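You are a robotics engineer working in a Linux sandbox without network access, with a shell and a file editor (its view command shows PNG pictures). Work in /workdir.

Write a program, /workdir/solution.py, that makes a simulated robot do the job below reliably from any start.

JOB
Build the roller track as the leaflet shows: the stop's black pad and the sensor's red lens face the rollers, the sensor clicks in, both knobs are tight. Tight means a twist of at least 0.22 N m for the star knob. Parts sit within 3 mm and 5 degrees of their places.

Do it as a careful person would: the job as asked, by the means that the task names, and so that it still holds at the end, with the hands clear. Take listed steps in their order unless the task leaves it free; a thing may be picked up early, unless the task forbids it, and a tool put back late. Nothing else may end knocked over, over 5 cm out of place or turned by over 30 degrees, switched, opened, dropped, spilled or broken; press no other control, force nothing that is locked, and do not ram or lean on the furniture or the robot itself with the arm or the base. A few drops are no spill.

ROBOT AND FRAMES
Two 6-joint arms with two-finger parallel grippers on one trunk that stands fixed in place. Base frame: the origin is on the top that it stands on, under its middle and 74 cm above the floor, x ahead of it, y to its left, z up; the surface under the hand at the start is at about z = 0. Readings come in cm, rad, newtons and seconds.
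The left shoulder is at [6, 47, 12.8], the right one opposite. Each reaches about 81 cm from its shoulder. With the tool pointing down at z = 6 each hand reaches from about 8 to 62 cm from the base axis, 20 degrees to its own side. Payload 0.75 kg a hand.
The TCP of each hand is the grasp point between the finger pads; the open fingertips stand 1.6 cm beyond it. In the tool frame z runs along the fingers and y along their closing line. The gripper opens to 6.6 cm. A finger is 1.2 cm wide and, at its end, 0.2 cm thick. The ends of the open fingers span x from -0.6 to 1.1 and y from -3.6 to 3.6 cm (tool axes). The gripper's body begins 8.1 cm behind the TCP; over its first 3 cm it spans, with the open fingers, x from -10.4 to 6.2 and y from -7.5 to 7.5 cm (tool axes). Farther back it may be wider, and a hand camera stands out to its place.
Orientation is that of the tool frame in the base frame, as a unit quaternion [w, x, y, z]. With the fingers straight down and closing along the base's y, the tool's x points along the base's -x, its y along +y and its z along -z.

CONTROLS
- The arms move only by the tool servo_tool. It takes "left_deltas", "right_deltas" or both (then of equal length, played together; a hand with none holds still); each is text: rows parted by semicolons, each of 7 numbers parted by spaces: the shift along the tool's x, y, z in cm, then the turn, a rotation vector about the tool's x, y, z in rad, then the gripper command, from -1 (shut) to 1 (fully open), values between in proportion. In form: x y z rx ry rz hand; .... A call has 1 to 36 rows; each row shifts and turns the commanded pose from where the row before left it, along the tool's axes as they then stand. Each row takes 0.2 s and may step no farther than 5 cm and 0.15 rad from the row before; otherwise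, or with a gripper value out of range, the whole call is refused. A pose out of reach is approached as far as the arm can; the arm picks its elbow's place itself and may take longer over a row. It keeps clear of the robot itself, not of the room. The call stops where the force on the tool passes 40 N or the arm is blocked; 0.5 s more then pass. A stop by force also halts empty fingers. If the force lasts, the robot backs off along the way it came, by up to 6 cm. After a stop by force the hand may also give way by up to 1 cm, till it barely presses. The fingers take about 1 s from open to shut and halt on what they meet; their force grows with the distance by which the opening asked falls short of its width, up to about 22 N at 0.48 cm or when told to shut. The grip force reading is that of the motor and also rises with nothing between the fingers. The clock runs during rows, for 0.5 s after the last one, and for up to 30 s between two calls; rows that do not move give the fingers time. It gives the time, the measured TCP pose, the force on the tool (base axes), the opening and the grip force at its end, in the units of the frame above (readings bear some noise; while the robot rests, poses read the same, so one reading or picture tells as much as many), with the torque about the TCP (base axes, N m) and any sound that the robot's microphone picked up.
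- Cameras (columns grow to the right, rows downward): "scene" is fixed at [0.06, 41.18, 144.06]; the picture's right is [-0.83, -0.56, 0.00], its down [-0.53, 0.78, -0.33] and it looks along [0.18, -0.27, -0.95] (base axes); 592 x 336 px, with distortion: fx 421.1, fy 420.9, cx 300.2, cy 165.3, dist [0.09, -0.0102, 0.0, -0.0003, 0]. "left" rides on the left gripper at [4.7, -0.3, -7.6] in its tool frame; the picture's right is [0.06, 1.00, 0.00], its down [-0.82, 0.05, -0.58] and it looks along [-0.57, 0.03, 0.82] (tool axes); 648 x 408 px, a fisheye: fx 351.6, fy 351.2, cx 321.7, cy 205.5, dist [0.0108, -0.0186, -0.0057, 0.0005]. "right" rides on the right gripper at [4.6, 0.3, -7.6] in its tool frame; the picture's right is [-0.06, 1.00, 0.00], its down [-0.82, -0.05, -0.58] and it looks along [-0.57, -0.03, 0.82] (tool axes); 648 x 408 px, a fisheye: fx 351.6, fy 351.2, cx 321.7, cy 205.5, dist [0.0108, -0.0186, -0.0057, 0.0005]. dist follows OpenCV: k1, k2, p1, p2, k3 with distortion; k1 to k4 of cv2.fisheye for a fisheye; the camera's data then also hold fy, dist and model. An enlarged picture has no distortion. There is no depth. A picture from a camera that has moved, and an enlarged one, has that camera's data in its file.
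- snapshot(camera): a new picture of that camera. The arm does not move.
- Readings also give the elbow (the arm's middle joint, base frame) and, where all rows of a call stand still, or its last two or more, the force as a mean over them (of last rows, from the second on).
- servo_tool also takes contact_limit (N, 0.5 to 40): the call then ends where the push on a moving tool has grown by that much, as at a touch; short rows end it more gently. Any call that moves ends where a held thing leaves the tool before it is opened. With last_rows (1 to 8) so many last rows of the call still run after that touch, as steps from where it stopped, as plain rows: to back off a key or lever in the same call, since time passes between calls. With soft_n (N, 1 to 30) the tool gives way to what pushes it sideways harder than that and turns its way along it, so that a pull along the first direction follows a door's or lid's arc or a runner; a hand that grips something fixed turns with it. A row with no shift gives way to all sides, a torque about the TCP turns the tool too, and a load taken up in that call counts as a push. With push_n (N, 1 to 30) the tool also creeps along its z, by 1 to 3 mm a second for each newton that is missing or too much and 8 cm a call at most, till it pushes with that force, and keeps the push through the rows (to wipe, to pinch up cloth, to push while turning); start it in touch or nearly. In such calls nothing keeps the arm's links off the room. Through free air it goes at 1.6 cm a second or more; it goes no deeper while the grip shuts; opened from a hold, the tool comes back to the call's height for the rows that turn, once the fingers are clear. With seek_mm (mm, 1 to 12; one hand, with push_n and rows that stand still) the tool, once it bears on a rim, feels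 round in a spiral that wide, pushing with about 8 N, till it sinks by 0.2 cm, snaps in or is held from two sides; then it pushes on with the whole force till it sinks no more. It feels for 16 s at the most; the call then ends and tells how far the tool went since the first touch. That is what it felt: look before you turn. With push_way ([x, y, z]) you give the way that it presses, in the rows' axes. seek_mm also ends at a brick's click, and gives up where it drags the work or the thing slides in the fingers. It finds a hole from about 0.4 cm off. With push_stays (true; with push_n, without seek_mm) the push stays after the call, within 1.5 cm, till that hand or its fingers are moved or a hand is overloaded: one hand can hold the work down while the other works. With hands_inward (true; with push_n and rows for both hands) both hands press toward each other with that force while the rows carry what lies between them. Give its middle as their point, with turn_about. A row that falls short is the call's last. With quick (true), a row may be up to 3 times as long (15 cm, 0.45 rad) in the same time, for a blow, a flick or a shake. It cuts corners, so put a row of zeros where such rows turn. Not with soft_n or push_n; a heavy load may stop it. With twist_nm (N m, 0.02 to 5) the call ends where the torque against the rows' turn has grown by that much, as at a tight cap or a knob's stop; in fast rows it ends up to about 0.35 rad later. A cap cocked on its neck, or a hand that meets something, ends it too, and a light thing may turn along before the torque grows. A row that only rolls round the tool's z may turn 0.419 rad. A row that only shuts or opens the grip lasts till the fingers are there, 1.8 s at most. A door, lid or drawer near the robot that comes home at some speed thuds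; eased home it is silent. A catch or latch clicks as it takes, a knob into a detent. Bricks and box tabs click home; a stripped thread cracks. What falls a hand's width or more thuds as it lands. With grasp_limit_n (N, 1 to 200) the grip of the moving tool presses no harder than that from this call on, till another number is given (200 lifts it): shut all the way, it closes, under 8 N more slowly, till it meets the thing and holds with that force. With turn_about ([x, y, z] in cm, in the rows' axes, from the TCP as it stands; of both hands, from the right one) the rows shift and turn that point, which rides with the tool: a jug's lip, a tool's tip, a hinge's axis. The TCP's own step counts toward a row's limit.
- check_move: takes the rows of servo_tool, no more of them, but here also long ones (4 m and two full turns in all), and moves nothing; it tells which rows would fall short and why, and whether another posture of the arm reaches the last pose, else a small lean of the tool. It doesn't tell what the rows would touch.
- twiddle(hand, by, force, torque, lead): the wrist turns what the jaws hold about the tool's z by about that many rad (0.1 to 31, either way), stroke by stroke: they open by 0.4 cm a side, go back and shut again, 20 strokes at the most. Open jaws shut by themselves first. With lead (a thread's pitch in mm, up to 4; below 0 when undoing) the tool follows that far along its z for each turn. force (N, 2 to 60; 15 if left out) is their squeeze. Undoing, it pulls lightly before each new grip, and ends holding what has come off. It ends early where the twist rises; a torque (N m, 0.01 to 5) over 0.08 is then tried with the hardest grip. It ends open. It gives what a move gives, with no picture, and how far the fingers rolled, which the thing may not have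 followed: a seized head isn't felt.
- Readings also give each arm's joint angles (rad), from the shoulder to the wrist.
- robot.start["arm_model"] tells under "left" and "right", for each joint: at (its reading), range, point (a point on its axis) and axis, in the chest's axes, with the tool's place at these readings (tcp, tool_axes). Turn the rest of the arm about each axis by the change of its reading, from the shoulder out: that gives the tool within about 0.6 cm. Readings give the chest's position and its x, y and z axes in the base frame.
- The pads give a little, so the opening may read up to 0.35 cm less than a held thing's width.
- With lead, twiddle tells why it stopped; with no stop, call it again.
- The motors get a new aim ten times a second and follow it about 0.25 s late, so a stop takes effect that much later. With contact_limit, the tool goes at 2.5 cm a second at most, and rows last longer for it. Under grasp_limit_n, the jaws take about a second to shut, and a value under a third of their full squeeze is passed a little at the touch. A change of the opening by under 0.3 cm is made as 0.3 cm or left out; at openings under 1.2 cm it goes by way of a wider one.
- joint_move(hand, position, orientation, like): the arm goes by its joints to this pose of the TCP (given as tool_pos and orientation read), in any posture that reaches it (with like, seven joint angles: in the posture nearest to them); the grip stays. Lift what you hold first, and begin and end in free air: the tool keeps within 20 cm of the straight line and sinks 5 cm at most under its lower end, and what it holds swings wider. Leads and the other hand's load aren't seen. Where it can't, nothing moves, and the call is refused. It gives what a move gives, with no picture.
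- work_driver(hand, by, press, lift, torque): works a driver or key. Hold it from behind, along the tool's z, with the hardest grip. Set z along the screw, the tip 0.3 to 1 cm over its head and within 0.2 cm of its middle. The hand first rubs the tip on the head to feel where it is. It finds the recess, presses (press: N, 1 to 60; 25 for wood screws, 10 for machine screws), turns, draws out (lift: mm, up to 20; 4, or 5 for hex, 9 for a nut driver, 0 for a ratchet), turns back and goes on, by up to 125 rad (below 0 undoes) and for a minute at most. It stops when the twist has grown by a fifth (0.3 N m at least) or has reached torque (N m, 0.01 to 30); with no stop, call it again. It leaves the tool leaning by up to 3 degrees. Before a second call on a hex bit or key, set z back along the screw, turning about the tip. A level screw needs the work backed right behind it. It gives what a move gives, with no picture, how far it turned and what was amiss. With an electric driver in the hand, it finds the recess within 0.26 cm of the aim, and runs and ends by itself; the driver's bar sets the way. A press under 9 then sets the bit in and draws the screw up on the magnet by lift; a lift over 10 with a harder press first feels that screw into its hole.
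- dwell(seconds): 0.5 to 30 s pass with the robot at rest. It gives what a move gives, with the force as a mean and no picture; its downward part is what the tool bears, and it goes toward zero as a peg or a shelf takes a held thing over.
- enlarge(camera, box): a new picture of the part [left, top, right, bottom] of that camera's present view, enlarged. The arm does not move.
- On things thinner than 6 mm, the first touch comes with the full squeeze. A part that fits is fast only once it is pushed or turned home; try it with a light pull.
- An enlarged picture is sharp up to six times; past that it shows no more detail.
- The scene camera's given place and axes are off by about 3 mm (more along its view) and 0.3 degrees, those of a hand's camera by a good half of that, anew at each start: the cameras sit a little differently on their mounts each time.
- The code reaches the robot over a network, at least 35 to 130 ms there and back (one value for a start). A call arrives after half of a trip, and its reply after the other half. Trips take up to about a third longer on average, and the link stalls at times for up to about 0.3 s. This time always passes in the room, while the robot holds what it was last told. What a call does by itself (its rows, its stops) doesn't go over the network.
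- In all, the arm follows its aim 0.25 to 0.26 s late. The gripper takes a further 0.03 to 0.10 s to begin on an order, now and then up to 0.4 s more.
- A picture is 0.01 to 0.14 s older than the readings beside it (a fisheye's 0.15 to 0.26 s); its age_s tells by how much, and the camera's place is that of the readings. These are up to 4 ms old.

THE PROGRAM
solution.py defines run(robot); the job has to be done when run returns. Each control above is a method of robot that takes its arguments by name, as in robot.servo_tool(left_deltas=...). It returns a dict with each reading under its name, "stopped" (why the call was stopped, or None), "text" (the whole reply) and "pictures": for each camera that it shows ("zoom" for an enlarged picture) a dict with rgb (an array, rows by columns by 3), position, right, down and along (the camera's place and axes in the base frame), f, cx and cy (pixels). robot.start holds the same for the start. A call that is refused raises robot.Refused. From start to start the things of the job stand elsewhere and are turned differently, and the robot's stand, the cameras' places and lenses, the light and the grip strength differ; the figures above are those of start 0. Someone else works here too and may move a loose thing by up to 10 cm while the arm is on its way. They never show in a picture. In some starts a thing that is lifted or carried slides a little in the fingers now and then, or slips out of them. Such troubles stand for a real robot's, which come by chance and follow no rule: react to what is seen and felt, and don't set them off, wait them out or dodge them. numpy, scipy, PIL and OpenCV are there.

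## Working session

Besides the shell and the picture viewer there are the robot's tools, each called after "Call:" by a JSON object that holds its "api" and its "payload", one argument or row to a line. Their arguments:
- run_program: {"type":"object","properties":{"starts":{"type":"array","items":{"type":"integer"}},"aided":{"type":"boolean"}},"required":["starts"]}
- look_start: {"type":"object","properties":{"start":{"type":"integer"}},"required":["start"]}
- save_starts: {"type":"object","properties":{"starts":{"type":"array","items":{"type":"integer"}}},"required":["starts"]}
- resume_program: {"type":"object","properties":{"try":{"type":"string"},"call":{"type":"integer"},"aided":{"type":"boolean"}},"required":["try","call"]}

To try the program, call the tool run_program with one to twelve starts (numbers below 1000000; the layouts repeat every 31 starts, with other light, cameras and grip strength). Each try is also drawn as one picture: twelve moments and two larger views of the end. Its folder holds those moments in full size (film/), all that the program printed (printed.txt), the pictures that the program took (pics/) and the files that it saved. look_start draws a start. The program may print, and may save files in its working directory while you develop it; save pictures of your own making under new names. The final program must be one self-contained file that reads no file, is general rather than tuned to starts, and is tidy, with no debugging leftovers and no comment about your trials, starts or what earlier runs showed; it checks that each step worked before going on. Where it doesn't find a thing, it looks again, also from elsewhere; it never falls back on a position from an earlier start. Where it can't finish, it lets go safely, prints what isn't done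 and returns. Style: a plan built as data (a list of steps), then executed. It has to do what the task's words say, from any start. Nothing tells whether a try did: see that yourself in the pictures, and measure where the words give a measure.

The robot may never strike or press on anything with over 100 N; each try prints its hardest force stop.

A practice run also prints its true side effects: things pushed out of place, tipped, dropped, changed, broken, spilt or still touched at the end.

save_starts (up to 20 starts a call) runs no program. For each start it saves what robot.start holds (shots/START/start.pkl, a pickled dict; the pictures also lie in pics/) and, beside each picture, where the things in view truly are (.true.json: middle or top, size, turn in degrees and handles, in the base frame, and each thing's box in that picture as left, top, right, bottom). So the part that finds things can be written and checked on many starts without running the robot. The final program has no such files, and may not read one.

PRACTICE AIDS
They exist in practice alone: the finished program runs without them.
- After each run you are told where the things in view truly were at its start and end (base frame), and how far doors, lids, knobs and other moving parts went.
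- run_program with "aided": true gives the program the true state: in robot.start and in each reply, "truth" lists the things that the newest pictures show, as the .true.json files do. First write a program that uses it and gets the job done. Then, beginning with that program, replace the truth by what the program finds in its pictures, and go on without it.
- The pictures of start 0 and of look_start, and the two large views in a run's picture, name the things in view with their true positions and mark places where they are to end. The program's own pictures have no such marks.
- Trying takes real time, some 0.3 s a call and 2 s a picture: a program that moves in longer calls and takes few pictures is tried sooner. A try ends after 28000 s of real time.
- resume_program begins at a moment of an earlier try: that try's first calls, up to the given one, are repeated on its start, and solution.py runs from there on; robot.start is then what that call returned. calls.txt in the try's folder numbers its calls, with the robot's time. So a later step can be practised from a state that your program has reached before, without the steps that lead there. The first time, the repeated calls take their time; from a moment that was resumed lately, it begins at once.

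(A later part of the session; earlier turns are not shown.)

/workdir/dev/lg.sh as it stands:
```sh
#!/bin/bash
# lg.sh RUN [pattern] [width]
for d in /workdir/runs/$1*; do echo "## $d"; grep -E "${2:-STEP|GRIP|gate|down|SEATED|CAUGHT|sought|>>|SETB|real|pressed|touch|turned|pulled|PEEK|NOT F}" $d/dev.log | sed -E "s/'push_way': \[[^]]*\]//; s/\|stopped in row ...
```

Call:
{"api": "run_program", "payload": {
  "starts": [155,157,159,160,162,164,166,169],
  "aided": true
}}

```text
start 155: the program ran to its end; ended at 1466 s after 831 calls; force stops 0; side effects: none; picture: runs/033_start155/film.png
truly, at the start (base frame, cm): track frame middle [28.9, 3.7, 3.2], turned -82.0 degrees; steel roller middle [34.7, 38.3, 2.2], turned -90.0 degrees; steel roller middle [27.3, -21.6, 2.2], turned -93.0 degrees; steel roller middle [34.8, 27.1, 2.2], turned -90.0 degrees; steel roller middle [26.7, -32.8, 2.2], turned -93.0 degrees; brake roller middle [34.7, 32.7, 2.2], turned -90.0 degrees; brake roller middle [27.0, -27.2, 2.2], turned -93.0 degrees; end stop middle [35.2, -46.7, 2.5], turned -100.0 degrees; guide rail middle [51.5, 26.4, 0.8], turned 87.0 degrees; guide rail middle [56.5, -8.9, 0.8], turned -91.0 degrees; star knob middle [34.2, 46.4, 1.3], turned -68.0 degrees; star knob middle [30.8, 53.0, 1.3], turned -79.0 degrees; photo sensor middle [65.7, -26.2, 1.0], turned -32.0 degrees; roller cradle middle [27.0, -27.3, 1.3], turned -93.0 degrees; roller cradle middle [34.7, 32.6, 1.3], turned -90.0 degrees; leaflet middle [69.5, 3.7, 13.3], turned -90.0 degrees
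truly, at the end (base frame, cm): track frame middle [28.9, 3.7, 3.2], turned -82.0 degrees; steel roller middle [26.2, 12.5, 3.4], turned 98.0 degrees; steel roller middle [26.9, 8.0, 3.4], turned 98.0 degrees; steel roller middle [25.6, 17.1, 3.4], turned -82.0 degrees; steel roller middle [27.6, 3.5, 3.4], turned 98.0 degrees; brake roller middle [28.8, -5.6, 3.4], turned 98.0 degrees; brake roller middle [28.2, -1.1, 3.4], turned -82.0 degrees; end stop middle [29.4, -10.3, 3.9], turned -82.0 degrees; guide rail middle [38.5, 7.3, 4.9], turned 98.0 degrees; guide rail middle [15.9, 4.2, 4.9], turned -82.0 degrees; star knob middle [38.5, 7.3, 6.9], turned -146.0 degrees; star knob middle [15.9, 4.1, 6.9], turned -104.0 degrees; photo sensor middle [43.4, -5.8, 4.3], turned -82.0 degrees; roller cradle middle [34.7, 32.7, 1.3], turned -90.0 degrees; roller cradle middle [27.0, -27.2, 1.3], turned -93.0 degrees
steel roller in slot 1: dropped
brake roller in slot 5: the brake roller has slipped out
end stop in its slot: dropped
sensor clicked in: dropped
sensor clicked in: no way is seen to bring the sensor to its place
The roller track is built.

start 157: the program ran to its end; ended at 1373 s after 818 calls; force stops 0; side effects: none; picture: runs/033_start157/film.png
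truly, at the start (base frame, cm): track frame middle [29.1, 2.5, 3.2], turned -89.0 degrees; steel roller middle [32.1, 35.8, 2.2], turned -85.0 degrees; steel roller middle [28.3, -23.0, 2.2], turned -96.0 degrees; steel roller middle [33.1, 24.6, 2.2], turned -85.0 degrees; steel roller middle [27.3, -34.1, 2.2], turned -96.0 degrees; brake roller middle [32.6, 30.2, 2.2], turned -85.0 degrees; brake roller middle [27.8, -28.5, 2.2], turned -96.0 degrees; end stop middle [38.6, -41.2, 2.5], turned 92.0 degrees; guide rail middle [50.8, 29.0, 0.8], turned -84.0 degrees; guide rail middle [48.7, -12.4, 0.8], turned -98.0 degrees; star knob middle [34.7, 47.3, 1.3], turned 57.0 degrees; star knob middle [60.6, 30.1, 1.3], turned -120.0 degrees; photo sensor middle [47.8, -35.2, 1.0], turned 100.0 degrees; roller cradle middle [27.8, -28.6, 1.3], turned -96.0 degrees; roller cradle middle [32.6, 30.1, 1.3], turned -85.0 degrees; leaflet middle [67.7, 1.2, 13.3], turned -89.0 degrees
truly, at the end (base frame, cm): track frame middle [29.1, 2.5, 3.2], turned -89.0 degrees; steel roller middle [27.4, 11.7, 3.4], turned -89.0 degrees; steel roller middle [27.5, 7.1, 3.4], turned 91.0 degrees; steel roller middle [27.4, 16.3, 3.4], turned -89.0 degrees; steel roller middle [27.6, 2.5, 3.4], turned -89.0 degrees; brake roller middle [27.9, -6.7, 3.4], turned 91.0 degrees; brake roller middle [27.7, -2.1, 3.4], turned -89.0 degrees; end stop middle [27.8, -11.3, 3.9], turned -89.0 degrees; guide rail middle [16.2, 4.6, 4.9], turned -89.0 degrees; guide rail middle [39.1, 5.0, 4.9], turned -89.0 degrees; star knob middle [16.2, 4.6, 6.9], turned -64.0 degrees; star knob middle [39.0, 5.0, 6.9], turned -46.0 degrees; photo sensor middle [42.3, -8.7, 4.3], turned -89.0 degrees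; roller cradle middle [32.6, 30.1, 1.3], turned -85.0 degrees; roller cradle middle [27.8, -28.6, 1.3], turned -95.0 degrees
steel roller in slot 1: dropped
steel roller in slot 3: the steel roller has slipped out
steel roller in slot 4: dropped
The roller track is built.

start 159: the program ran to its end; ended at 1854 s after 1059 calls; force stops 0; side effects: none; picture: runs/033_start159/film.png
truly, at the start (base frame, cm): track frame middle [27.4, -6.7, 3.2], turned -162.0 degrees; steel roller middle [23.0, 27.3, 2.2], turned -90.0 degrees; steel roller middle [35.2, -31.7, 2.2], turned -83.0 degrees; steel roller middle [22.9, 16.1, 2.2], turned -90.0 degrees; steel roller middle [36.5, -42.9, 2.2], turned -83.0 degrees; brake roller middle [22.9, 21.7, 2.2], turned -90.0 degrees; brake roller middle [35.8, -37.3, 2.2], turned -83.0 degrees; end stop middle [30.6, -55.2, 2.5], turned 78.0 degrees; guide rail middle [54.0, 15.2, 0.8], turned -86.0 degrees; guide rail middle [53.3, -24.8, 0.8], turned -85.0 degrees; star knob middle [48.6, 42.8, 1.3], turned 67.0 degrees; star knob middle [38.5, 41.8, 1.3], turned 121.0 degrees; photo sensor middle [64.5, -35.4, 1.0], turned -84.0 degrees; roller cradle middle [35.8, -37.4, 1.3], turned -83.0 degrees; roller cradle middle [22.9, 21.6, 1.3], turned -90.0 degrees
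truly, at the end (base frame, cm): track frame middle [27.4, -6.7, 3.2], turned -162.0 degrees; steel roller middle [31.3, -4.1, 3.4], turned 18.0 degrees; steel roller middle [35.6, -2.5, 3.4], turned 18.0 degrees; steel roller middle [40.1, -1.3, 3.4], turned 18.0 degrees; steel roller middle [26.9, -5.4, 3.4], turned 18.0 degrees; brake roller middle [22.5, -6.8, 3.4], turned 18.0 degrees; brake roller middle [18.1, -8.1, 3.4], turned 18.0 degrees; end stop middle [13.7, -9.5, 3.9], turned -162.0 degrees; guide rail middle [25.6, 6.2, 4.9], turned 18.0 degrees; guide rail middle [32.6, -15.5, 4.9], turned 18.0 degrees; star knob middle [25.6, 6.2, 6.9], turned -48.0 degrees; star knob middle [32.6, -15.5, 6.9], turned 73.0 degrees; photo sensor middle [20.4, -22.6, 4.3], turned -163.0 degrees; roller cradle middle [35.8, -37.3, 1.3], turned -83.0 degrees; roller cradle middle [22.9, 22.1, 1.3], turned -91.0 degrees
steel roller in slot 3: dropped
steel roller in slot 3: dropped
brake roller in slot 5: dropped
guide rail 2 on its pins: dropped
star knob 2 tight: dropped
star knob 2 tight: the star knob is not where it was
The roller track is built.

start 160: the program ran to its end; ended at 2008 s after 1068 calls; force stops 0; side effects: none; picture: runs/033_start160/film.png
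truly, at the start (base frame, cm): track frame middle [32.1, -6.9, 3.2], turned -94.0 degrees; steel roller middle [35.9, 27.9, 2.2], turned -88.0 degrees; steel roller middle [33.4, -29.2, 2.2], turned -86.0 degrees; steel roller middle [36.4, 16.7, 2.2], turned -88.0 degrees; steel roller middle [34.1, -40.4, 2.2], turned -86.0 degrees; brake roller middle [36.1, 22.3, 2.2], turned -88.0 degrees; brake roller middle [33.7, -34.8, 2.2], turned -86.0 degrees; end stop middle [29.1, -57.7, 2.5], turned 78.0 degrees; guide rail middle [54.4, 11.1, 0.8], turned -91.0 degrees; guide rail middle [50.8, -25.7, 0.8], turned -89.0 degrees; star knob middle [36.4, 36.2, 1.3], turned -118.0 degrees; star knob middle [17.7, 33.9, 1.3], turned -91.0 degrees; photo sensor middle [64.4, -34.5, 1.0], turned 50.0 degrees; roller cradle middle [36.1, 22.2, 1.3], turned -88.0 degrees; leaflet middle [67.9, 3.6, 13.3], turned -93.0 degrees; roller cradle middle [33.7, -34.9, 1.3], turned -86.0 degrees
truly, at the end (base frame, cm): track frame middle [32.1, -6.8, 3.2], turned -94.0 degrees; steel roller middle [31.3, 2.4, 3.4], turned 86.0 degrees; steel roller middle [30.9, -2.2, 3.4], turned -94.0 degrees; steel roller middle [31.6, 7.0, 3.4], turned 86.0 degrees; steel roller middle [30.5, -6.8, 3.4], turned 86.0 degrees; brake roller middle [30.0, -15.9, 3.4], turned 86.0 degrees; brake roller middle [30.3, -11.4, 3.4], turned 86.0 degrees; end stop middle [29.7, -20.6, 3.9], turned -94.0 degrees; guide rail middle [42.2, -5.4, 4.9], turned -94.0 degrees; guide rail middle [19.4, -3.6, 4.9], turned -94.0 degrees; star knob middle [19.4, -3.7, 6.9], turned -129.0 degrees; star knob middle [42.2, -5.3, 6.9], turned -99.0 degrees; photo sensor middle [44.2, -19.2, 4.3], turned -94.0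 degrees; roller cradle middle [33.7, -34.9, 1.3], turned -86.0 degrees; roller cradle middle [36.1, 22.4, 1.3], turned -87.0 degrees
steel roller in slot 1: dropped
steel roller in slot 1: dropped
brake roller in slot 5: the brake roller has slipped out
end stop in its slot: dropped
star knob 1 tight: dropped
star knob 2 tight: the star knob is not where it was
star knob 2 tight: the star knob is not where it was
The roller track is built.

start 162: the program ran to its end; ended at 1525 s after 871 calls; force stops 0; side effects: none; picture: runs/033_start162/film.png
truly, at the start (base frame, cm): track frame middle [31.2, -8.2, 3.2], turned -89.0 degrees; steel roller middle [38.3, 30.3, 2.2], turned -92.0 degrees; steel roller middle [34.5, -29.8, 2.2], turned -90.0 degrees; steel roller middle [38.0, 19.1, 2.2], turned -92.0 degrees; steel roller middle [34.5, -41.0, 2.2], turned -90.0 degrees; brake roller middle [38.1, 24.7, 2.2], turned -92.0 degrees; brake roller middle [34.5, -35.4, 2.2], turned -90.0 degrees; end stop middle [38.2, -56.8, 2.5], turned -67.0 degrees; guide rail middle [53.8, 11.3, 0.8], turned -89.0 degrees; guide rail middle [53.3, -22.7, 0.8], turned 99.0 degrees; star knob middle [34.7, 38.1, 1.3], turned -103.0 degrees; star knob middle [41.6, 43.0, 1.3], turned -134.0 degrees; photo sensor middle [60.7, -38.0, 1.0], turned -3.0 degrees; roller cradle middle [34.5, -35.5, 1.3], turned -90.0 degrees; roller cradle middle [38.1, 24.7, 1.3], turned -92.0 degrees; leaflet middle [68.9, -7.0, 13.3], turned -90.0 degrees
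truly, at the end (base frame, cm): track frame middle [31.2, -8.2, 3.2], turned -89.0 degrees; steel roller middle [29.6, 0.9, 3.4], turned -89.0 degrees; steel roller middle [29.8, -3.7, 3.4], turned -89.0 degrees; steel roller middle [29.4, 5.5, 3.4], turned 91.0 degrees; steel roller middle [29.8, -8.3, 3.4], turned 91.0 degrees; brake roller middle [30.0, -17.5, 3.4], turned 91.0 degrees; brake roller middle [29.9, -12.9, 3.4], turned -89.0 degrees; end stop middle [30.1, -22.1, 3.9], turned -89.0 degrees; guide rail middle [18.3, -6.3, 4.9], turned -89.0 degrees; guide rail middle [41.2, -5.7, 4.9], turned 91.0 degrees; star knob middle [41.1, -5.7, 6.9], turned -62.0 degrees; star knob middle [18.3, -6.3, 6.9], turned 58.0 degrees; photo sensor middle [44.4, -19.4, 4.3], turned -88.0 degrees; roller cradle middle [34.5, -35.5, 1.3], turned -90.0 degrees; roller cradle middle [38.1, 24.8, 1.3], turned -92.0 degrees
steel roller in slot 2: dropped
steel roller in slot 3: dropped
brake roller in slot 5: dropped
brake roller in slot 6: dropped
The roller track is built.

start 164: the program ran to its end; ended at 6257 s after 3149 calls; force stops 0; side effects: none; picture: runs/033_start164/film.png
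truly, at the start (base frame, cm): track frame middle [33.3, 5.3, 3.2], turned -90.0 degrees; steel roller middle [30.6, 40.2, 2.2], turned -90.0 degrees; steel roller middle [32.7, -19.5, 2.2], turned -88.0 degrees; steel roller middle [30.7, 29.0, 2.2], turned -90.0 degrees; steel roller middle [33.1, -30.7, 2.2], turned -88.0 degrees; brake roller middle [30.7, 34.6, 2.2], turned -90.0 degrees; brake roller middle [32.9, -25.1, 2.2], turned -88.0 degrees; end stop middle [28.4, -45.1, 2.5], turned -125.0 degrees; guide rail middle [58.1, 36.2, 0.8], turned -112.0 degrees; guide rail middle [51.6, 1.0, 0.8], turned -87.0 degrees; star knob middle [35.0, 50.0, 1.3], turned 17.0 degrees; star knob middle [44.9, 47.6, 1.3], turned 176.0 degrees; photo sensor middle [51.3, -24.3, 1.0], turned -151.0 degrees; roller cradle middle [32.9, -25.1, 1.3], turned -88.0 degrees; roller cradle middle [30.7, 34.6, 1.3], turned -90.0 degrees; leaflet middle [68.8, 0.0, 13.3], turned -88.0 degrees
truly, at the end (base frame, cm): track frame middle [33.3, 5.2, 3.2], turned -90.0 degrees; steel roller middle [31.9, 14.4, 3.4], turned -90.0 degrees; steel roller middle [31.9, 9.8, 3.4], turned 90.0 degrees; steel roller middle [31.9, 18.9, 3.4], turned -90.0 degrees; steel roller middle [31.9, 5.2, 3.4], turned -90.0 degrees; brake roller middle [31.8, -4.0, 3.4], turned 90.0 degrees; brake roller middle [31.8, 0.6, 3.4], turned -90.0 degrees; end stop middle [31.7, -8.7, 3.9], turned -90.0 degrees; guide rail middle [20.5, 7.5, 4.9], turned -90.0 degrees; guide rail middle [43.3, 7.4, 4.9], turned -90.0 degrees; star knob middle [20.5, 7.5, 6.9], turned -173.0 degrees; star knob middle [43.3, 7.5, 6.9], turned 132.0 degrees; photo sensor middle [46.2, -6.3, 4.3], turned -91.0 degrees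; roller cradle middle [30.6, 34.6, 1.3], turned -90.0 degrees; roller cradle middle [32.9, -25.1, 1.3], turned -88.0 degrees
star knob 2 tight: dropped
star knob 2 tight: no star knob is to be seen
star knob 2 tight: no star knob is to be seen
star knob 2 tight: no star knob is to be seen
star knob 2 tight: no star knob is to be seen
star knob 2 tight: no star knob is to be seen
star knob 2 tight: no star knob is to be seen
star knob 2 tight: no star knob is to be seen
star knob 2 tight: no star knob is to be seen
star knob 2 tight: dropped
The roller track is built.

start 166: the program ran to its end; ended at 1571 s after 885 calls; force stops 0; side effects: none; picture: runs/033_start166/film.png
truly, at the start (base frame, cm): track frame middle [28.1, -6.9, 3.2], turned -83.0 degrees; steel roller middle [29.5, 27.2, 2.2], turned -90.0 degrees; steel roller middle [32.7, -34.2, 2.2], turned -89.0 degrees; steel roller middle [29.5, 16.0, 2.2], turned -90.0 degrees; steel roller middle [32.9, -45.4, 2.2], turned -89.0 degrees; brake roller middle [29.5, 21.6, 2.2], turned -90.0 degrees; brake roller middle [32.8, -39.8, 2.2], turned -89.0 degrees; end stop middle [38.9, -59.5, 2.5], turned 105.0 degrees; guide rail middle [48.9, 34.4, 0.8], turned -80.0 degrees; guide rail middle [49.9, -19.5, 0.8], turned -100.0 degrees; star knob middle [27.2, 38.5, 1.3], turned -33.0 degrees; star knob middle [31.4, 46.8, 1.3], turned 0.0 degrees; photo sensor middle [51.7, -39.3, 1.0], turned 30.0 degrees; roller cradle middle [32.8, -39.8, 1.3], turned -89.0 degrees; roller cradle middle [29.5, 21.5, 1.3], turned -90.0 degrees
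truly, at the end (base frame, cm): track frame middle [28.1, -6.9, 3.2], turned -83.0 degrees; steel roller middle [25.6, 2.0, 3.4], turned -83.0 degrees; steel roller middle [26.1, -2.5, 3.4], turned 97.0 degrees; steel roller middle [25.1, 6.5, 3.4], turned 97.0 degrees; steel roller middle [26.7, -7.1, 3.4], turned -84.0 degrees; brake roller middle [27.8, -16.3, 3.4], turned 96.0 degrees; brake roller middle [27.1, -11.7, 3.4], turned 97.0 degrees; end stop middle [28.4, -20.8, 3.9], turned -83.0 degrees; guide rail middle [15.0, -6.1, 4.9], turned 96.0 degrees; guide rail middle [37.7, -3.6, 4.9], turned -83.0 degrees; star knob middle [37.7, -3.5, 6.9], turned -58.0 degrees; star knob middle [15.1, -6.2, 6.9], turned -64.0 degrees; photo sensor middle [42.3, -16.8, 4.3], turned -83.0 degrees; roller cradle middle [32.8, -39.9, 1.3], turned -89.0 degrees; roller cradle middle [29.5, 21.6, 1.3], turned -90.0 degrees
end stop in its slot: the end stop has slipped out
star knob 1 tight: dropped
The roller track is built.

start 169: the program ran to its end; ended at 2162 s after 1155 calls; force stops 0; side effects: none; picture: runs/033_start169/film.png
truly, at the start (base frame, cm): track frame middle [28.1, 2.0, 3.2], turned -16.0 degrees; steel roller middle [28.6, 36.3, 2.2], turned -86.0 degrees; steel roller middle [36.9, -20.4, 2.2], turned -90.0 degrees; steel roller middle [29.3, 25.1, 2.2], turned -86.0 degrees; steel roller middle [36.9, -31.6, 2.2], turned -90.0 degrees; brake roller middle [28.9, 30.7, 2.2], turned -86.0 degrees; brake roller middle [36.9, -26.0, 2.2], turned -90.0 degrees; end stop middle [28.3, -43.5, 2.5], turned 58.0 degrees; guide rail middle [52.1, 29.9, 0.8], turned -99.0 degrees; guide rail middle [52.8, -8.7, 0.8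], turned -85.0 degrees; star knob middle [25.4, 53.6, 1.3], turned 46.0 degrees; star knob middle [38.5, 47.8, 1.3], turned 125.0 degrees; photo sensor middle [60.5, -21.9, 1.0], turned -167.0 degrees; roller cradle middle [36.9, -26.1, 1.3], turned -90.0 degrees; roller cradle middle [29.0, 30.6, 1.3], turned -86.0 degrees; leaflet middle [67.0, 5.1, 13.3], turned -91.0 degrees
truly, at the end (base frame, cm): track frame middle [28.1, 2.0, 3.2], turned -16.0 degrees; steel roller middle [23.4, 1.9, 3.4], turned 164.0 degrees; steel roller middle [18.9, 3.3, 3.4], turned -16.0 degrees; steel roller middle [14.5, 4.3, 3.4], turned 164.0 degrees; steel roller middle [27.7, 0.7, 3.4], turned -16.0 degrees; brake roller middle [36.6, -1.9, 3.4], turned 164.0 degrees; brake roller middle [32.2, -0.5, 3.4], turned -16.0 degrees; end stop middle [41.1, -3.1, 3.9], turned -16.0 degrees; guide rail middle [28.6, 12.3, 4.9], turned -16.0 degrees; guide rail middle [22.4, -9.7, 4.9], turned -16.0 degrees; star knob middle [22.4, -9.7, 6.9], turned -171.0 degrees; star knob middle [28.6, 12.3, 6.9], turned 8.0 degrees; photo sensor middle [42.7, 11.4, 4.3], turned -16.0 degrees; roller cradle middle [29.0, 30.7, 1.3], turned -86.0 degrees; roller cradle middle [36.9, -26.1, 1.3], turned -90.0 degrees
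star knob 1 tight: dropped
star knob 2 tight: dropped
star knob 2 tight: dropped
star knob 2 tight: dropped
star knob 2 tight: the cradle is not where it was
The roller track is built.
```

```bash
cd /workdir && grep -c CRASH runs/033_*/dev.log; grep -n "DROP" runs/033_start164/dev.log | cut -c1-200; awk '/DROP/{f=1} f' runs/033_start164/dev.log | grep -v "travel\|>>" | head -90 | cut -c1-190
```

```text
runs/033_start155/dev.log:0
runs/033_start157/dev.log:0
runs/033_start159/dev.log:0
runs/033_start160/dev.log:0
runs/033_start162/dev.log:0
runs/033_start164/dev.log:0
runs/033_start166/dev.log:0
runs/033_start169/dev.log:0
573:573|905 DROP star knob [20.09  7.5  10.38] in frame [  0.   -11.31  10.33]
6862:2974|5908 DROP star knob [20.    7.37 11.64] in frame [  0.13 -11.38  11.57]
573|905 DROP star knob [20.09  7.5  10.38] in frame [  0.   -11.31  10.33]
575|908 SETBACK dropped
575|908 ==== STEP star knob 2 tight 1
580|918 sweep left star knob 0.60 [37.51 15.11  5.36]
581|918 sort star knob ['-7.0/0.36', '-15.4/0.30', '-29.5/0.17']
581|918 fit#202 no left z x2.0 star knob m0.36 n125 d0.97/19.1 e[-5.79  8.69 -0.92]
581|918 sweep left star knob 0.59 [20.11  7.05  4.5 ]
582|918 sort star knob ['-35.3/0.12', '-28.1/0.16', '-43.1/0.12']
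582|918 fit#203 no left z x3.2 star knob m0.16 n95 d2.24/20.0 e[-0.39 -0.45 -1.85]
582|918 sweep left star knob 0.55 [21.41 -0.7   5.36]
583|918 sort star knob ['-33.4/0.10', '-42.0/0.07', '-39.5/0.08']
583|918 fit#204 no left z x0.7 star knob m0.10 n112 d0.30/7.2 e[ 1.6  -9.03 -1.62]
583|918 sweep left star knob 0.54 [21.41  3.2   5.36]
584|918 sort star knob ['-46.9/0.06', '-49.9/0.05', '-44.5/0.06']
584|918 fit#205 no left z x0.6 star knob m0.06 n131 d0.42/3.7 e[ 1.6  -5.13 -1.62]
584|918 sweep left star knob 0.53 [23.11 14.5   4.62]
585|918 sort star knob ['-4.3/0.36', '-9.7/0.33', '-3.1/0.38']
585|918 fit#206 no left z x0.6 star knob m0.38 n125 d0.26/6.5 e[ 2.61  8.25 -2.98]
585|918 sweep left star knob 0.51 [29.91 -4.11  4.62]
586|918 sort star knob ['-41.2/0.09', '-50.3/0.08', '-42.8/0.09']
586|918 fit#207 no left z x1.9 star knob m0.09 n126 d1.01/16.7 e[  8.61 -10.65  -2.98]
589|932 sweep left star knob 0.65 [35.13 15.54  5.36]
590|932 sort star knob ['-40.3/0.13', '-46.7/0.11', '-42.3/0.12']
590|932 fit#208 no left z x1.9 star knob m0.13 n141 d1.42/9.5 e[-9.24  8.22 -0.92]
590|932 sweep left star knob 0.63 [21.91  7.35  4.5 ]
591|932 sort star knob ['-16.2/0.29', '-18.5/0.29', '-50.5/0.12']
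591|932 fit#209 no left z x1.1 star knob m0.29 n138 d0.81/6.5 e[ 1.41 -0.15 -1.85]
591|932 sweep left star knob 0.61 [30.7  17.01  6.12]
592|932 sort star knob ['-36.6/0.18', '-42.6/0.14', '-32.2/0.21']
592|932 fit#210 no left z x3.1 star knob m0.21 n146 d2.48/7.1 e[11.01  8.55 -1.48]
592|932 sweep left star knob 0.61 [37.83 16.14  3.86]
592|932 sort star knob ['-36.8/0.08', '-35.2/0.10', '-41.7/0.04']
592|932 fit#211 no left z x0.5 star knob m0.10 n116 d0.10/6.4 e[-6.54  8.82 -2.42]
592|932 sweep left star knob 0.59 [36.13 13.03  6.12]
593|932 sort star knob ['-34.8/0.08', '-26.1/0.15', '-20.9/0.18']
593|932 fit#212 no left z x2.0 star knob m0.18 n88 d1.55/7.5 e[-7.59  4.35 -0.78]
593|932 sweep left star knob 0.59 [25.9   8.61  1.62]
594|932 sort star knob ['-4.6/0.35', '2.4/0.45', '-2.5/0.37']
594|932 fit#213 no left z x1.7 star knob m0.45 n68 d0.64/17.4 e[ 6.21  0.15 -5.98]
597|949 sweep left star knob 0.63 [9.61 4.05 4.5 ]
598|949 sort star knob ['-43.5/0.11', '-36.7/0.16', '-44.6/0.12']
598|949 fit#214 no left z x1.1 star knob m0.16 n153 d0.25/13.0 e[-10.89  -3.45  -1.85]
598|949 sweep left star knob 0.62 [8.58 3.17 3.86]
598|949 sort star knob ['-44.4/0.10', '-37.0/0.15', '-40.4/0.12']
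598|949 fit#215 no left z x0.7 star knob m0.15 n145 d0.32/7.3 e[-12.86  -4.87  -3.12]
598|949 sweep left star knob 0.61 [18.61  6.15  4.5 ]
599|949 sort star knob ['28.2/0.60', '-2.0/0.40', '-3.1/0.39']
599|949 fit#216 no left z x3.1 star knob m0.60 n168 d2.40/9.1 e[-1.89 -1.35 -1.85]
599|949 sweep left star knob 0.55 [6.31 0.45 5.5 ]
600|949 sort star knob ['-48.6/0.03', '-51.5/0.03', '-31.1/0.13']
600|949 fit#217 no left z x2.2 star knob m0.13 n106 d1.64/9.6 e[-14.19  -7.05  -3.35]
600|949 sweep left star knob 0.53 [15.31  3.15  4.  ]
601|949 sort star knob ['-8.2/0.36', '-17.5/0.27', '-25.3/0.23']
601|949 fit#218 no left z x2.3 star knob m0.36 n132 d1.64/13.9 e[-5.19 -4.35 -4.85]
601|949 sweep left star knob 0.52 [7.63 6.13 4.62]
602|949 sort star knob ['-37.9/0.16', '-34.8/0.17', '-39.9/0.15']
602|949 fit#219 no left z x1.3 star knob m0.17 n147 d0.84/9.7 e[-13.29  -2.55  -2.98]
606|971 sweep right star knob 0.57 [22.81 -2.8   6.12]
607|971 sort star knob ['-20.0/0.27', '-46.2/0.12', '4.8/0.43']
607|971 fit#220 no right z x0.5 star knob m0.43 n143 d0.41/1.9 e[  2.31 -11.55  -1.48]
607|971 sweep right star knob 0.56 [22.81 13.91  5.36]
608|971 sort star knob ['2.1/0.42', '2.5/0.45', '-1.2/0.40']
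608|971 fit#221 no right z x2.9 star knob m0.45 n142 d1.87/20.1 e[ 2.31  7.49 -1.62]
608|971 sweep right star knob 0.56 [22.81 -1.69  5.36]
609|971 sort star knob ['-61.5/0.04', '-28.0/0.23', '-24.1/0.25']
609|971 fit#222 no right z x1.1 star knob m0.25 n161 d0.78/6.2 e[ 2.31 -8.11 -1.62]
609|971 sweep right star knob 0.55 [31.21 -1.69  5.36]
610|971 sort star knob ['-60.9/0.00', '-12.4/0.32', '-32.5/0.18']
610|971 fit#223 no right z x1.5 star knob m0.32 n140 d0.36/16.9 e[10.71 -8.11 -1.62]
610|971 sweep right star knob 0.54 [37.03 13.39  5.36]
611|971 sort star knob ['-22.3/0.24', '-28.1/0.14', '-33.1/0.18']
611|971 fit#224 no right z x2.9 star knob m0.24 n112 d1.89/20.4 e[-6.64  6.9  -0.92]
611|971 sweep right star knob 0.54 [32.53 13.69  5.36]
612|971 sort star knob ['-15.2/0.30', '-17.9/0.29', '-17.5/0.28']
612|971 fit#225 no right z x1.9 star knob m0.30 n134 d0.43/21.5 e[-11.14   7.2   -0.92]
615|984 sweep right star knob 0.65 [18.61  8.85  4.5 ]
616|984 sort star knob ['-19.3/0.29', '-24.0/0.17', '-9.2/0.36']
616|984 fit#226 no right z x2.3 star knob m0.36 n159 d1.79/7.8 e[-1.89  1.35 -1.85]
616|984 sweep right star knob 0.60 [14.71 11.55  4.  ]
616|984 sort star knob ['-13.7/0.33', '-24.7/0.20', '-23.3/0.21']
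616|984 fit#227 no right z x2.8 star knob m0.33 n140 d2.02/15.1 e[-5.79  4.05 -4.85]
616|984 sweep right star knob 0.55 [24.91  6.75  7.  ]
617|984 sort star knob ['-31.3/0.21', '-42.3/0.12', '-35.3/0.06']
617|984 fit#228 no right z x1.9 star knob m0.21 n153 d1.56/1.8 e[ 4.41 -0.75 -1.85]
617|984 sweep right star knob 0.53 [12.91 13.35  2.5 ]
618|984 sort star knob ['-20.8/0.27', '-26.7/0.21', '-19.5/0.26']
618|984 fit#229 no right z x2.7 star knob m0.26 n112 d2.07/10.5 e[-7.59  5.85 -6.35]
618|984 sweep right star knob 0.52 [38.11 14.21  3.86]
619|984 sort star knob ['-15.4/0.25', '-12.3/0.29', '-12.8/0.28']
619|984 fit#230 no right z x1.5 star knob m0.29 n99 d0.81/14.0 e[-5.19  7.79 -2.42]
```

```bash
cd /workdir && awk '/DROP/{f=1} f' runs/033_start164/dev.log | grep  "guess\|STEP\|plan\|GRIP\|tinted" | cut -c1-190 | head -70; for r in 155 159 160 169; do echo == $r; bash dev/lg.sh 033_start$r 'SETB|CAUGHT|STRAY|NOT F|DROP|STEP.* [1-9]$' 170; done
```

```text
575|908 ==== STEP star knob 2 tight 1
1084|1871 ==== STEP star knob 2 tight 2
1205|2093 tinted 0.37 star knob
1208|2109    guess -5 m0.35 n86 [35.55 -5.11  6.45] up [0.48 0.88 0.03] e[ -7.75 -12.61  -0.45]
1208|2109    guess -6 m0.37 n132 [39.63 -4.49  6.45] up [0.41 0.86 0.32] e[ -3.67 -11.99  -0.45]
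1208|2109    guess -7 m0.33 n91 [35.73 -5.14  6.6 ] up [-0.42  0.91  0.02] e[ -7.57 -12.64  -0.3 ]
1208|2109    guess -10 m0.29 n86 [35.33 -5.21  6.5 ] up [-0.06  0.99 -0.09] e[ -7.97 -12.71  -0.4 ]
1208|2109 fit#666 guess right z x0.1 star knob m0.35 n86 d0.00/0.0 e[ -7.75 -12.61  -0.45]
1211|2124    guess -34 m0.16 n98 [39.96 -7.5   3.71] up [-0.17  0.33  0.93] e[ -3.34 -15.    -3.19]
1211|2124    guess -38 m0.11 n102 [40.35 -7.58  4.4 ] up [0.03 0.35 0.94] e[ -2.95 -15.08  -2.5 ]
1211|2124    guess -39 m0.20 n189 [35.54 -5.13  6.45] up [0.48 0.88 0.03] e[ -7.76 -12.63  -0.45]
1211|2124    guess -42 m0.19 n197 [35.74 -5.14  6.48] up [-0.43  0.9   0.02] e[ -7.56 -12.64  -0.42]
1211|2124 fit#667 guess right z x0.1 star knob m0.27 n42 d0.01/0.0 e[ -3.34 -15.    -3.19]
1214|2135    guess -59 m0.10 n165 [39.96 -7.48  3.68] up [-0.17  0.33  0.93] e[ -3.34 -14.98  -3.22]
1214|2135    guess -62 m0.09 n172 [40.33 -7.55  4.32] up [0.03 0.35 0.94] e[ -2.97 -15.05  -2.58]
1214|2135    guess -72 m0.23 n377 [40.   -4.46  5.08] up [-0.12  0.97  0.22] e[ -3.3  -11.96  -1.82]
1214|2135    guess -77 m0.13 n282 [35.37 -5.16  6.44] up [-0.1   0.99 -0.08] e[ -7.93 -12.66  -0.46]
1214|2135 fit#668 guess right z x0.7 star knob m0.01 n67 d0.06/0.0 e[ -3.34 -14.98  -3.22]
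1359|2434 ==== STEP star knob 2 tight 3
1589|2924 ==== STEP star knob 2 tight 4
1817|3416 ==== STEP star knob 2 tight 5
2046|3905 ==== STEP star knob 2 tight 6
2278|4389 ==== STEP star knob 2 tight 7
2512|4876 ==== STEP star knob 2 tight 8
2735|5370 ==== STEP star knob 2 tight 9
2948|5828 tinted 0.80 star knob
2951|5843    guess 23 m0.58 n139 [20.02  7.44  7.35] up [0.   0.01 1.  ] e[-0.48 -0.06 -0.25]
2951|5843    guess 18 m0.57 n141 [20.    7.43  7.47] up [-0.01  0.01  1.  ] e[-0.5  -0.07 -0.13]
2951|5843    guess -2 m0.41 n146 [20.24  7.05  7.4 ] up [-0.12  0.73  0.68] e[-0.26 -0.45 -0.2 ]
2951|5843    guess -2 m0.40 n142 [20.02  7.38  7.  ] up [-0.07  0.09  0.99] e[-0.48 -0.12 -0.6 ]
2951|5843 fit#2016 guess left z x1.3 star knob m0.58 n139 d0.09/0.0 e[-0.48 -0.06 -0.25]
2954|5870    guess 78 m0.70 n278 [20.03  7.47  7.36] up [0.   0.01 1.  ] e[-0.47 -0.03 -0.24]
2954|5870    guess 77 m0.70 n282 [20.01  7.46  7.56] up [-0.01 -0.    1.  ] e[-0.49 -0.04 -0.04]
2954|5870    guess 52 m0.61 n283 [20.01  7.45  7.59] up [-0.02 -0.01  1.  ] e[-0.49 -0.05 -0.01]
2954|5870    guess -4 m0.41 n285 [20.31  7.14  7.56] up [-0.13  0.73  0.67] e[-0.19 -0.36 -0.04]
2954|5870 fit#2017 guess left z x1.1 star knob m0.35 n139 d0.08/0.1 e[-0.47 -0.03 -0.24]
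2958|5884    guess 140 m0.76 n410 [19.99  7.46  7.56] up [-0. -0.  1.] e[-0.51 -0.04 -0.04]
2958|5884    guess 135 m0.75 n406 [19.99  7.46  7.36] up [0.   0.01 1.  ] e[-0.51 -0.04 -0.24]
2958|5884    guess 112 m0.69 n410 [19.99  7.45  7.57] up [-0.01 -0.01  1.  ] e[-0.51 -0.05 -0.03]
2958|5884    guess -31 m0.34 n408 [20.31  7.15  7.56] up [-0.13  0.73  0.67] e[-0.19 -0.35 -0.04]
2958|5884 fit#2018 guess left z x0.7 star knob m0.89 n128 d0.06/0.0 e[-0.51 -0.04 -0.04]
2958|5884 plan star knob [('left', 3, '0', [20.0, 7.0]), ('left', 3, '0', [20.0, 8.0])]
2971|5904 GRIP star knob 3.26 [ 0.01  0.01  0.17 -0.19  0.22  0.45]
2973|5907 plan star knob [('left', 204, '0', [20.0, 7.0]), ('left', 204, '0', [20.0, 8.0])]
2976|5911 ==== STEP star knob 2 tight 10
3024|6008 tinted 0.65 star knob
3027|6017    guess 15 m0.51 n141 [19.98  7.62  7.63] up [-0.01 -0.    1.  ] e[-0.52  0.12  0.03]
3027|6017    guess 14 m0.52 n141 [19.99  7.65  7.55] up [0.   0.01 1.  ] e[-0.51  0.15 -0.05]
3027|6017    guess 13 m0.51 n141 [19.99  7.65  7.54] up [-0.  0.  1.] e[-0.51  0.15 -0.06]
3027|6017    guess -8 m0.33 n112 [20.35  9.09  6.08] up [-0.29  0.8   0.52] e[-0.15  1.59 -1.52]
3027|6017 fit#2054 guess right z x0.5 star knob m0.51 n141 d0.03/0.0 e[-0.52  0.12  0.03]
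3030|6043    guess 78 m0.69 n274 [19.96  7.58  7.63] up [-0.01 -0.    1.  ] e[-0.54  0.08  0.03]
3030|6043    guess 77 m0.70 n273 [19.97  7.6   7.57] up [0.01 0.   1.  ] e[-0.53  0.1  -0.03]
3030|6043    guess 76 m0.69 n274 [19.97  7.61  7.57] up [0.01 0.   1.  ] e[-0.53  0.11 -0.03]
3030|6043    guess -40 m0.23 n214 [20.28  8.94  6.15] up [-0.29  0.8   0.52] e[-0.22  1.44 -1.45]
3030|6043 fit#2055 guess right z x0.7 star knob m0.87 n133 d0.05/0.1 e[-0.54  0.08  0.03]
3033|6053    guess 136 m0.73 n418 [19.98  7.58  7.63] up [-0.01 -0.    1.  ] e[-0.52  0.08  0.03]
3033|6053    guess 134 m0.73 n416 [19.99  7.6   7.59] up [0. 0. 1.] e[-0.51  0.1  -0.01]
3033|6053    guess 133 m0.73 n416 [19.99  7.6   7.59] up [0. 0. 1.] e[-0.51  0.1  -0.01]
3033|6053    guess -54 m0.29 n413 [20.16  7.97  7.84] up [0.09 0.9  0.43] e[-0.34  0.47  0.24]
3033|6053 fit#2056 guess right z x0.5 star knob m0.81 n144 d0.04/0.0 e[-0.52  0.08  0.03]
3033|6053 plan star knob [('left', 1, '0', [20.0, 8.0]), ('left', 1, '0', [20.0, 8.0])]
3049|6082 GRIP star knob 3.26 [-0.11 -0.04  0.2   0.12  0.03  0.28]
3051|6085 plan star knob [('left', 204, '0', [20.0, 8.0]), ('left', 204, '0', [20.0, 8.0])]
3148|6249 ==== STEP hands clear 0
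== 155
## /workdir/runs/033_start155
70|133 DROP steel roller [34.01 27.26  2.23] in frame [-20.17  10.3    2.22]
72|135 SETBACK dropped
72|135 ==== STEP steel roller in slot 1 1
186|325 CAUGHT
211|364 SETBACK the brake roller has slipped out
211|364 ==== STEP brake roller in slot 5 1
311|527 DROP end stop [ 35.5  -45.5    7.02] in frame [52.03  0.84  7.19]
313|530 SETBACK dropped
313|530 ==== STEP end stop in its slot 1
404|675 DROP sensor [ 37.57 -42.69   7.04] in frame [49.52  3.48  7.19]
406|678 SETBACK dropped
406|678 ==== STEP sensor clicked in 1
426|745 SETBACK no way is seen to bring the sensor to its place
426|745 ==== STEP sensor clicked in 2
== 159
## /workdir/runs/033_start159
125|208 DROP steel roller [23.12 27.44  3.79] in frame [ -4.22 -32.36   3.77]
127|210 SETBACK dropped
127|210 ==== STEP steel roller in slot 3 1
156|260 DROP steel roller [23.37 27.63  3.71] in frame [ -4.51 -32.46   3.69]
158|263 SETBACK dropped
158|263 ==== STEP steel roller in slot 3 2
254|418 DROP brake roller [24.03 15.21 12.34] in frame [ -1.31 -20.51  12.33]
256|421 SETBACK dropped
256|421 ==== STEP brake roller in slot 5 1
513|801 DROP guide rail [53.7  15.35 10.5 ] in frame [-29.57 -11.55  10.54]
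515|804 SETBACK dropped
515|804 ==== STEP guide rail 2 on its pins 1
714|1149 DROP star knob [38.2  16.8  10.51] in frame [-15.32 -17.76  10.5 ]
716|1152 SETBACK dropped
716|1152 ==== STEP star knob 2 tight 1
770|1290 SETBACK the star knob is not where it was
770|1290 ==== STEP star knob 2 tight 2
== 160
## /workdir/runs/033_start160
118|237 DROP steel roller [32.95 10.19 11.45] in frame [-14.83   1.45  11.45]
120|240 SETBACK dropped
120|240 ==== STEP steel roller in slot 1 1
152|295 DROP steel roller [30.82 12.95 10.61] in frame [-17.42  -0.87  10.61]
154|298 SETBACK dropped
154|298 ==== STEP steel roller in slot 1 2
318|565 SETBACK the brake roller has slipped out
318|565 ==== STEP brake roller in slot 5 1
449|817 DROP end stop [ 29.5  -20.66   7.4 ] in frame [16.11  0.13  7.37]
451|820 SETBACK dropped
451|820 ==== STEP end stop in its slot 1
693|1224 DROP star knob [35.85 36.3   9.99] in frame [-41.13   2.67  10.04]
695|1227 SETBACK dropped
695|1227 ==== STEP star knob 1 tight 1
889|1629 SETBACK the star knob is not where it was
889|1629 ==== STEP star knob 2 tight 1
917|1710 SETBACK the star knob is not where it was
917|1710 ==== STEP star knob 2 tight 2
== 169
## /workdir/runs/033_start169
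476|745 DROP star knob [39.33 35.39 10.68] in frame [ 4.28 36.31 10.66]
478|748 SETBACK dropped
478|748 ==== STEP star knob 1 tight 1
788|1407 DROP star knob [38.03 44.32 14.15] in frame [ 0.55 44.6  14.12]
790|1409 SETBACK dropped
790|1409 ==== STEP star knob 2 tight 1
826|1514 DROP star knob [37.09 37.71 13.1 ] in frame [ 1.44 37.98 13.09]
828|1516 SETBACK dropped
828|1516 ==== STEP star knob 2 tight 2
1002|1860 DROP star knob [ 15.49 -11.63  21.47] in frame [ -5.95 -15.35  21.57]
1004|1863 SETBACK dropped
1004|1863 ==== STEP star knob 2 tight 3
1047|1966 SETBACK the cradle is not where it was
1047|1966 ==== STEP star knob 2 tight 4
```

```bash
cd /workdir && head -c 1800 dev/fallen.py; echo; echo ------; head -c 2500 dev/t_find2.py; ls runs/033_start164/ runs/033_start164/pics | head -20; ls runs/033_start164/cp | sort -n | tr '\n' ' '; df -h /workdir | tail -1
```

```text
exec(open('/workdir/dev/mock.py').read().split("if __name__")[0])
rng=np.random.default_rng(int(sys.argv[1])); DEV.f=io.StringIO(); DEV.opt={'mock':1}
res=collections.defaultdict(list); t0=time.time()
while time.time()-t0<float(sys.argv[2]):
    st=rng.integers(16); R=setup(st); c=Cell(R); c.survey(); n=rng.choice([6,7,7,8,9,10,11])
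    for step in PLAN[:n]:
        p=part_for(c,step); p.put(step.seat.pose,np.zeros(6),c.frame); p.fitted=True
    step=PLAN[n]; p=part_for(c,step); a,b=p.centre,(c.frame.pose@step.seat.pose)[:3,3]
    for _ in range(200):
        k=rng.integers(len(p.kind.rests)); xy=(a+rng.uniform()*(b-a))[:2]+rng.normal(0,3,2)
        T=flat(*xy,rng.uniform(0,6.3) if p.kind.shape.radius<5 else heading(p.pose)+rng.normal(0,.5))@p.kind.rests[k]
        loc=apply(inverse(c.frame.pose),np.r_[xy,0])
        if distance(apply(T,p.kind.shape.at),c.obstacles([p])[1:]).min()>0 and not (abs(loc[1])<11 and -14<loc[0]<17): break
    else: continue
    p.put(T,np.zeros(6)); p.fallen=[p.kind.rests[k]]; t=time.time()
    ok=bool(plan_transfer(c,p,step.seat) or plan_handover(c,p)); res[p.kind.name].append(ok)
    if not ok: sys.stdout.write('%d %s rest %d at %s room %.1f  %.0fs\n'%(st,p.kind.name,k,xy,distance(apply(T,p.kind.shape.at),c.obstacles([p])[1:]).min(),time.time()-t))
sys.stdout.write(str({k:(sum(v),len(v)) for k,v in res.items()})+'\n')

------
exec(open('/workdir/dev/ld.py').read())
import io,re
DEV.f=io.StringIO()
def nom(p,r,d,a): return pose(p,Rotation.from_matrix(np.array([r,d,a]).T).as_matrix())
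NOM={'left':nom([4.7,-.3,-7.6],[.06,1,0],[-.82,.05,-.58],[-.57,.03,.82]),'right':nom([4.6,.3,-7.6],[-.06,1,0],[-.82,-.05,-.58],[-.57,-.03,.82])}
def cases():
    for d in sorted(glob.glob('/workdir/runs/02[6-9]*')+glob.glob('/workdir/runs/03*')):
        cps=sorted(int(os.path.basename(f)[:-4]) for f in glob.glob(d+'/cp/*.pkl'))
        if len(cps)<2 or cps[0]!=0: continue
        L=open(d+'/dev.log').read(); npic=int(re.search(r'pics (\d+)',L)[1])
        pics=[p for p in sorted(glob.glob(d+'/pics/*.png')) if not os.path.basename(p).startswith('000')][:npic]
        last=[i for i,p in enumerate(pics) if 'scene' in p and sum('right' in q for q in pics[:i])>=4][0]
        for p in pics[last:]:
            n=os.path.basename(p)[4:-4]
            if n=='zoom': continue
            c=loadcell(os.path.basename(d),cps[1])
            J=json.load(open(p[:-3]+'json')); J['rgb']=cv2.imread(p)[...,::-1]; cam=c.scene
            for a in c.arms:
                place=pose((33,45*a.side,22),rot_z(-a.side*92*DEG)@rot_y(-10*DEG)@DOWN); a.read=a.joints(place)-a.offsets; a.gap=6.6
                if a.name==n: a.read=joints(a.side,nom(J['position'],J['right'],J['down'],J['along'])@inverse(NOM[n])); cam=a.camera
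            yield os.path.basename(d)+'/'+os.path.basename(p)[:-4],c,View(J,cam)
if __name__=='__main__':
  for KN in sys.argv[1:]:
   K=globals()[KN]; hits={0:[],1:[]}; false={0:[],1:[]}; t0=time.time()
   for name,c,v in cases():
    ts=[t for t in c.things if t.kind is K and t.found]; true=[t.pose for t in ts if t.centre[2]<3]
    for t in ts: t.lose()
    B=c.blockers(v.camera); out=[]; h=int(v.fisheye)
    pl=[flat(0,0,y*DEG)@K.rests[0] for y in K.yaws]
    res=Sweep(v,*ANYWHERE,B).best(K,pl,4)
    false[h]+=[m for m,P in res if min(np.linalg.norm(apply(P,K.shape.centre)-apply(T,K.shape.centre)) for T in true)>(4 if K.shape.radius<5 else 12)]
    for T in true:
        vis=c.in_sight(v,apply(T,K.skin)).mean(); far=np.linalg.norm((v.camera.pose-T)[:3,3])
        if vis<.55 or h and far>60: continue
        m=max([m for m,P in res if np.linalg.norm(apply(P,K.shape.centre)-apply(T,K.shape.centre))<3]+[0]); hits[h].append(m)
        core=apply(T,K.core); col=v.colours(v.project(core)); b=c.bench_colour(v); r=np.median(np.log((col+10)/(b+10)),axis=0)
        if m<.5 and os.environ.get('V'): print(name,T[:2,3runs/033_start164/:
calls.txt
cp
dev.log
film
film.png
fits
moves.pkl
pics
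printed.txt
solution.py

runs/033_start164/pics:
000_left.json
000_left.png
000_right.json
000_right.png
000_scene.json
000_scene.png
008_scene.json
0.pkl 69.pkl 82.pkl 99.pkl 112.pkl 129.pkl 143.pkl 162.pkl 176.pkl 196.pkl 209.pkl 226.pkl 240.pkl 258.pkl 272.pkl 298.pkl 337.pkl 380.pkl 399.pkl 418.pkl 432.pkl 456.pkl 469.pkl 557.pkl 570.pkl 575.pkl 1084.pkl 1359.pkl 1589.pkl 1817.pkl 2046.pkl 2278.pkl 2512.pkl 2735.pkl 2973.pkl 2976.pkl 3051.pkl 3148.pkl /dev/vda        252G   14G   68G  17% /
```

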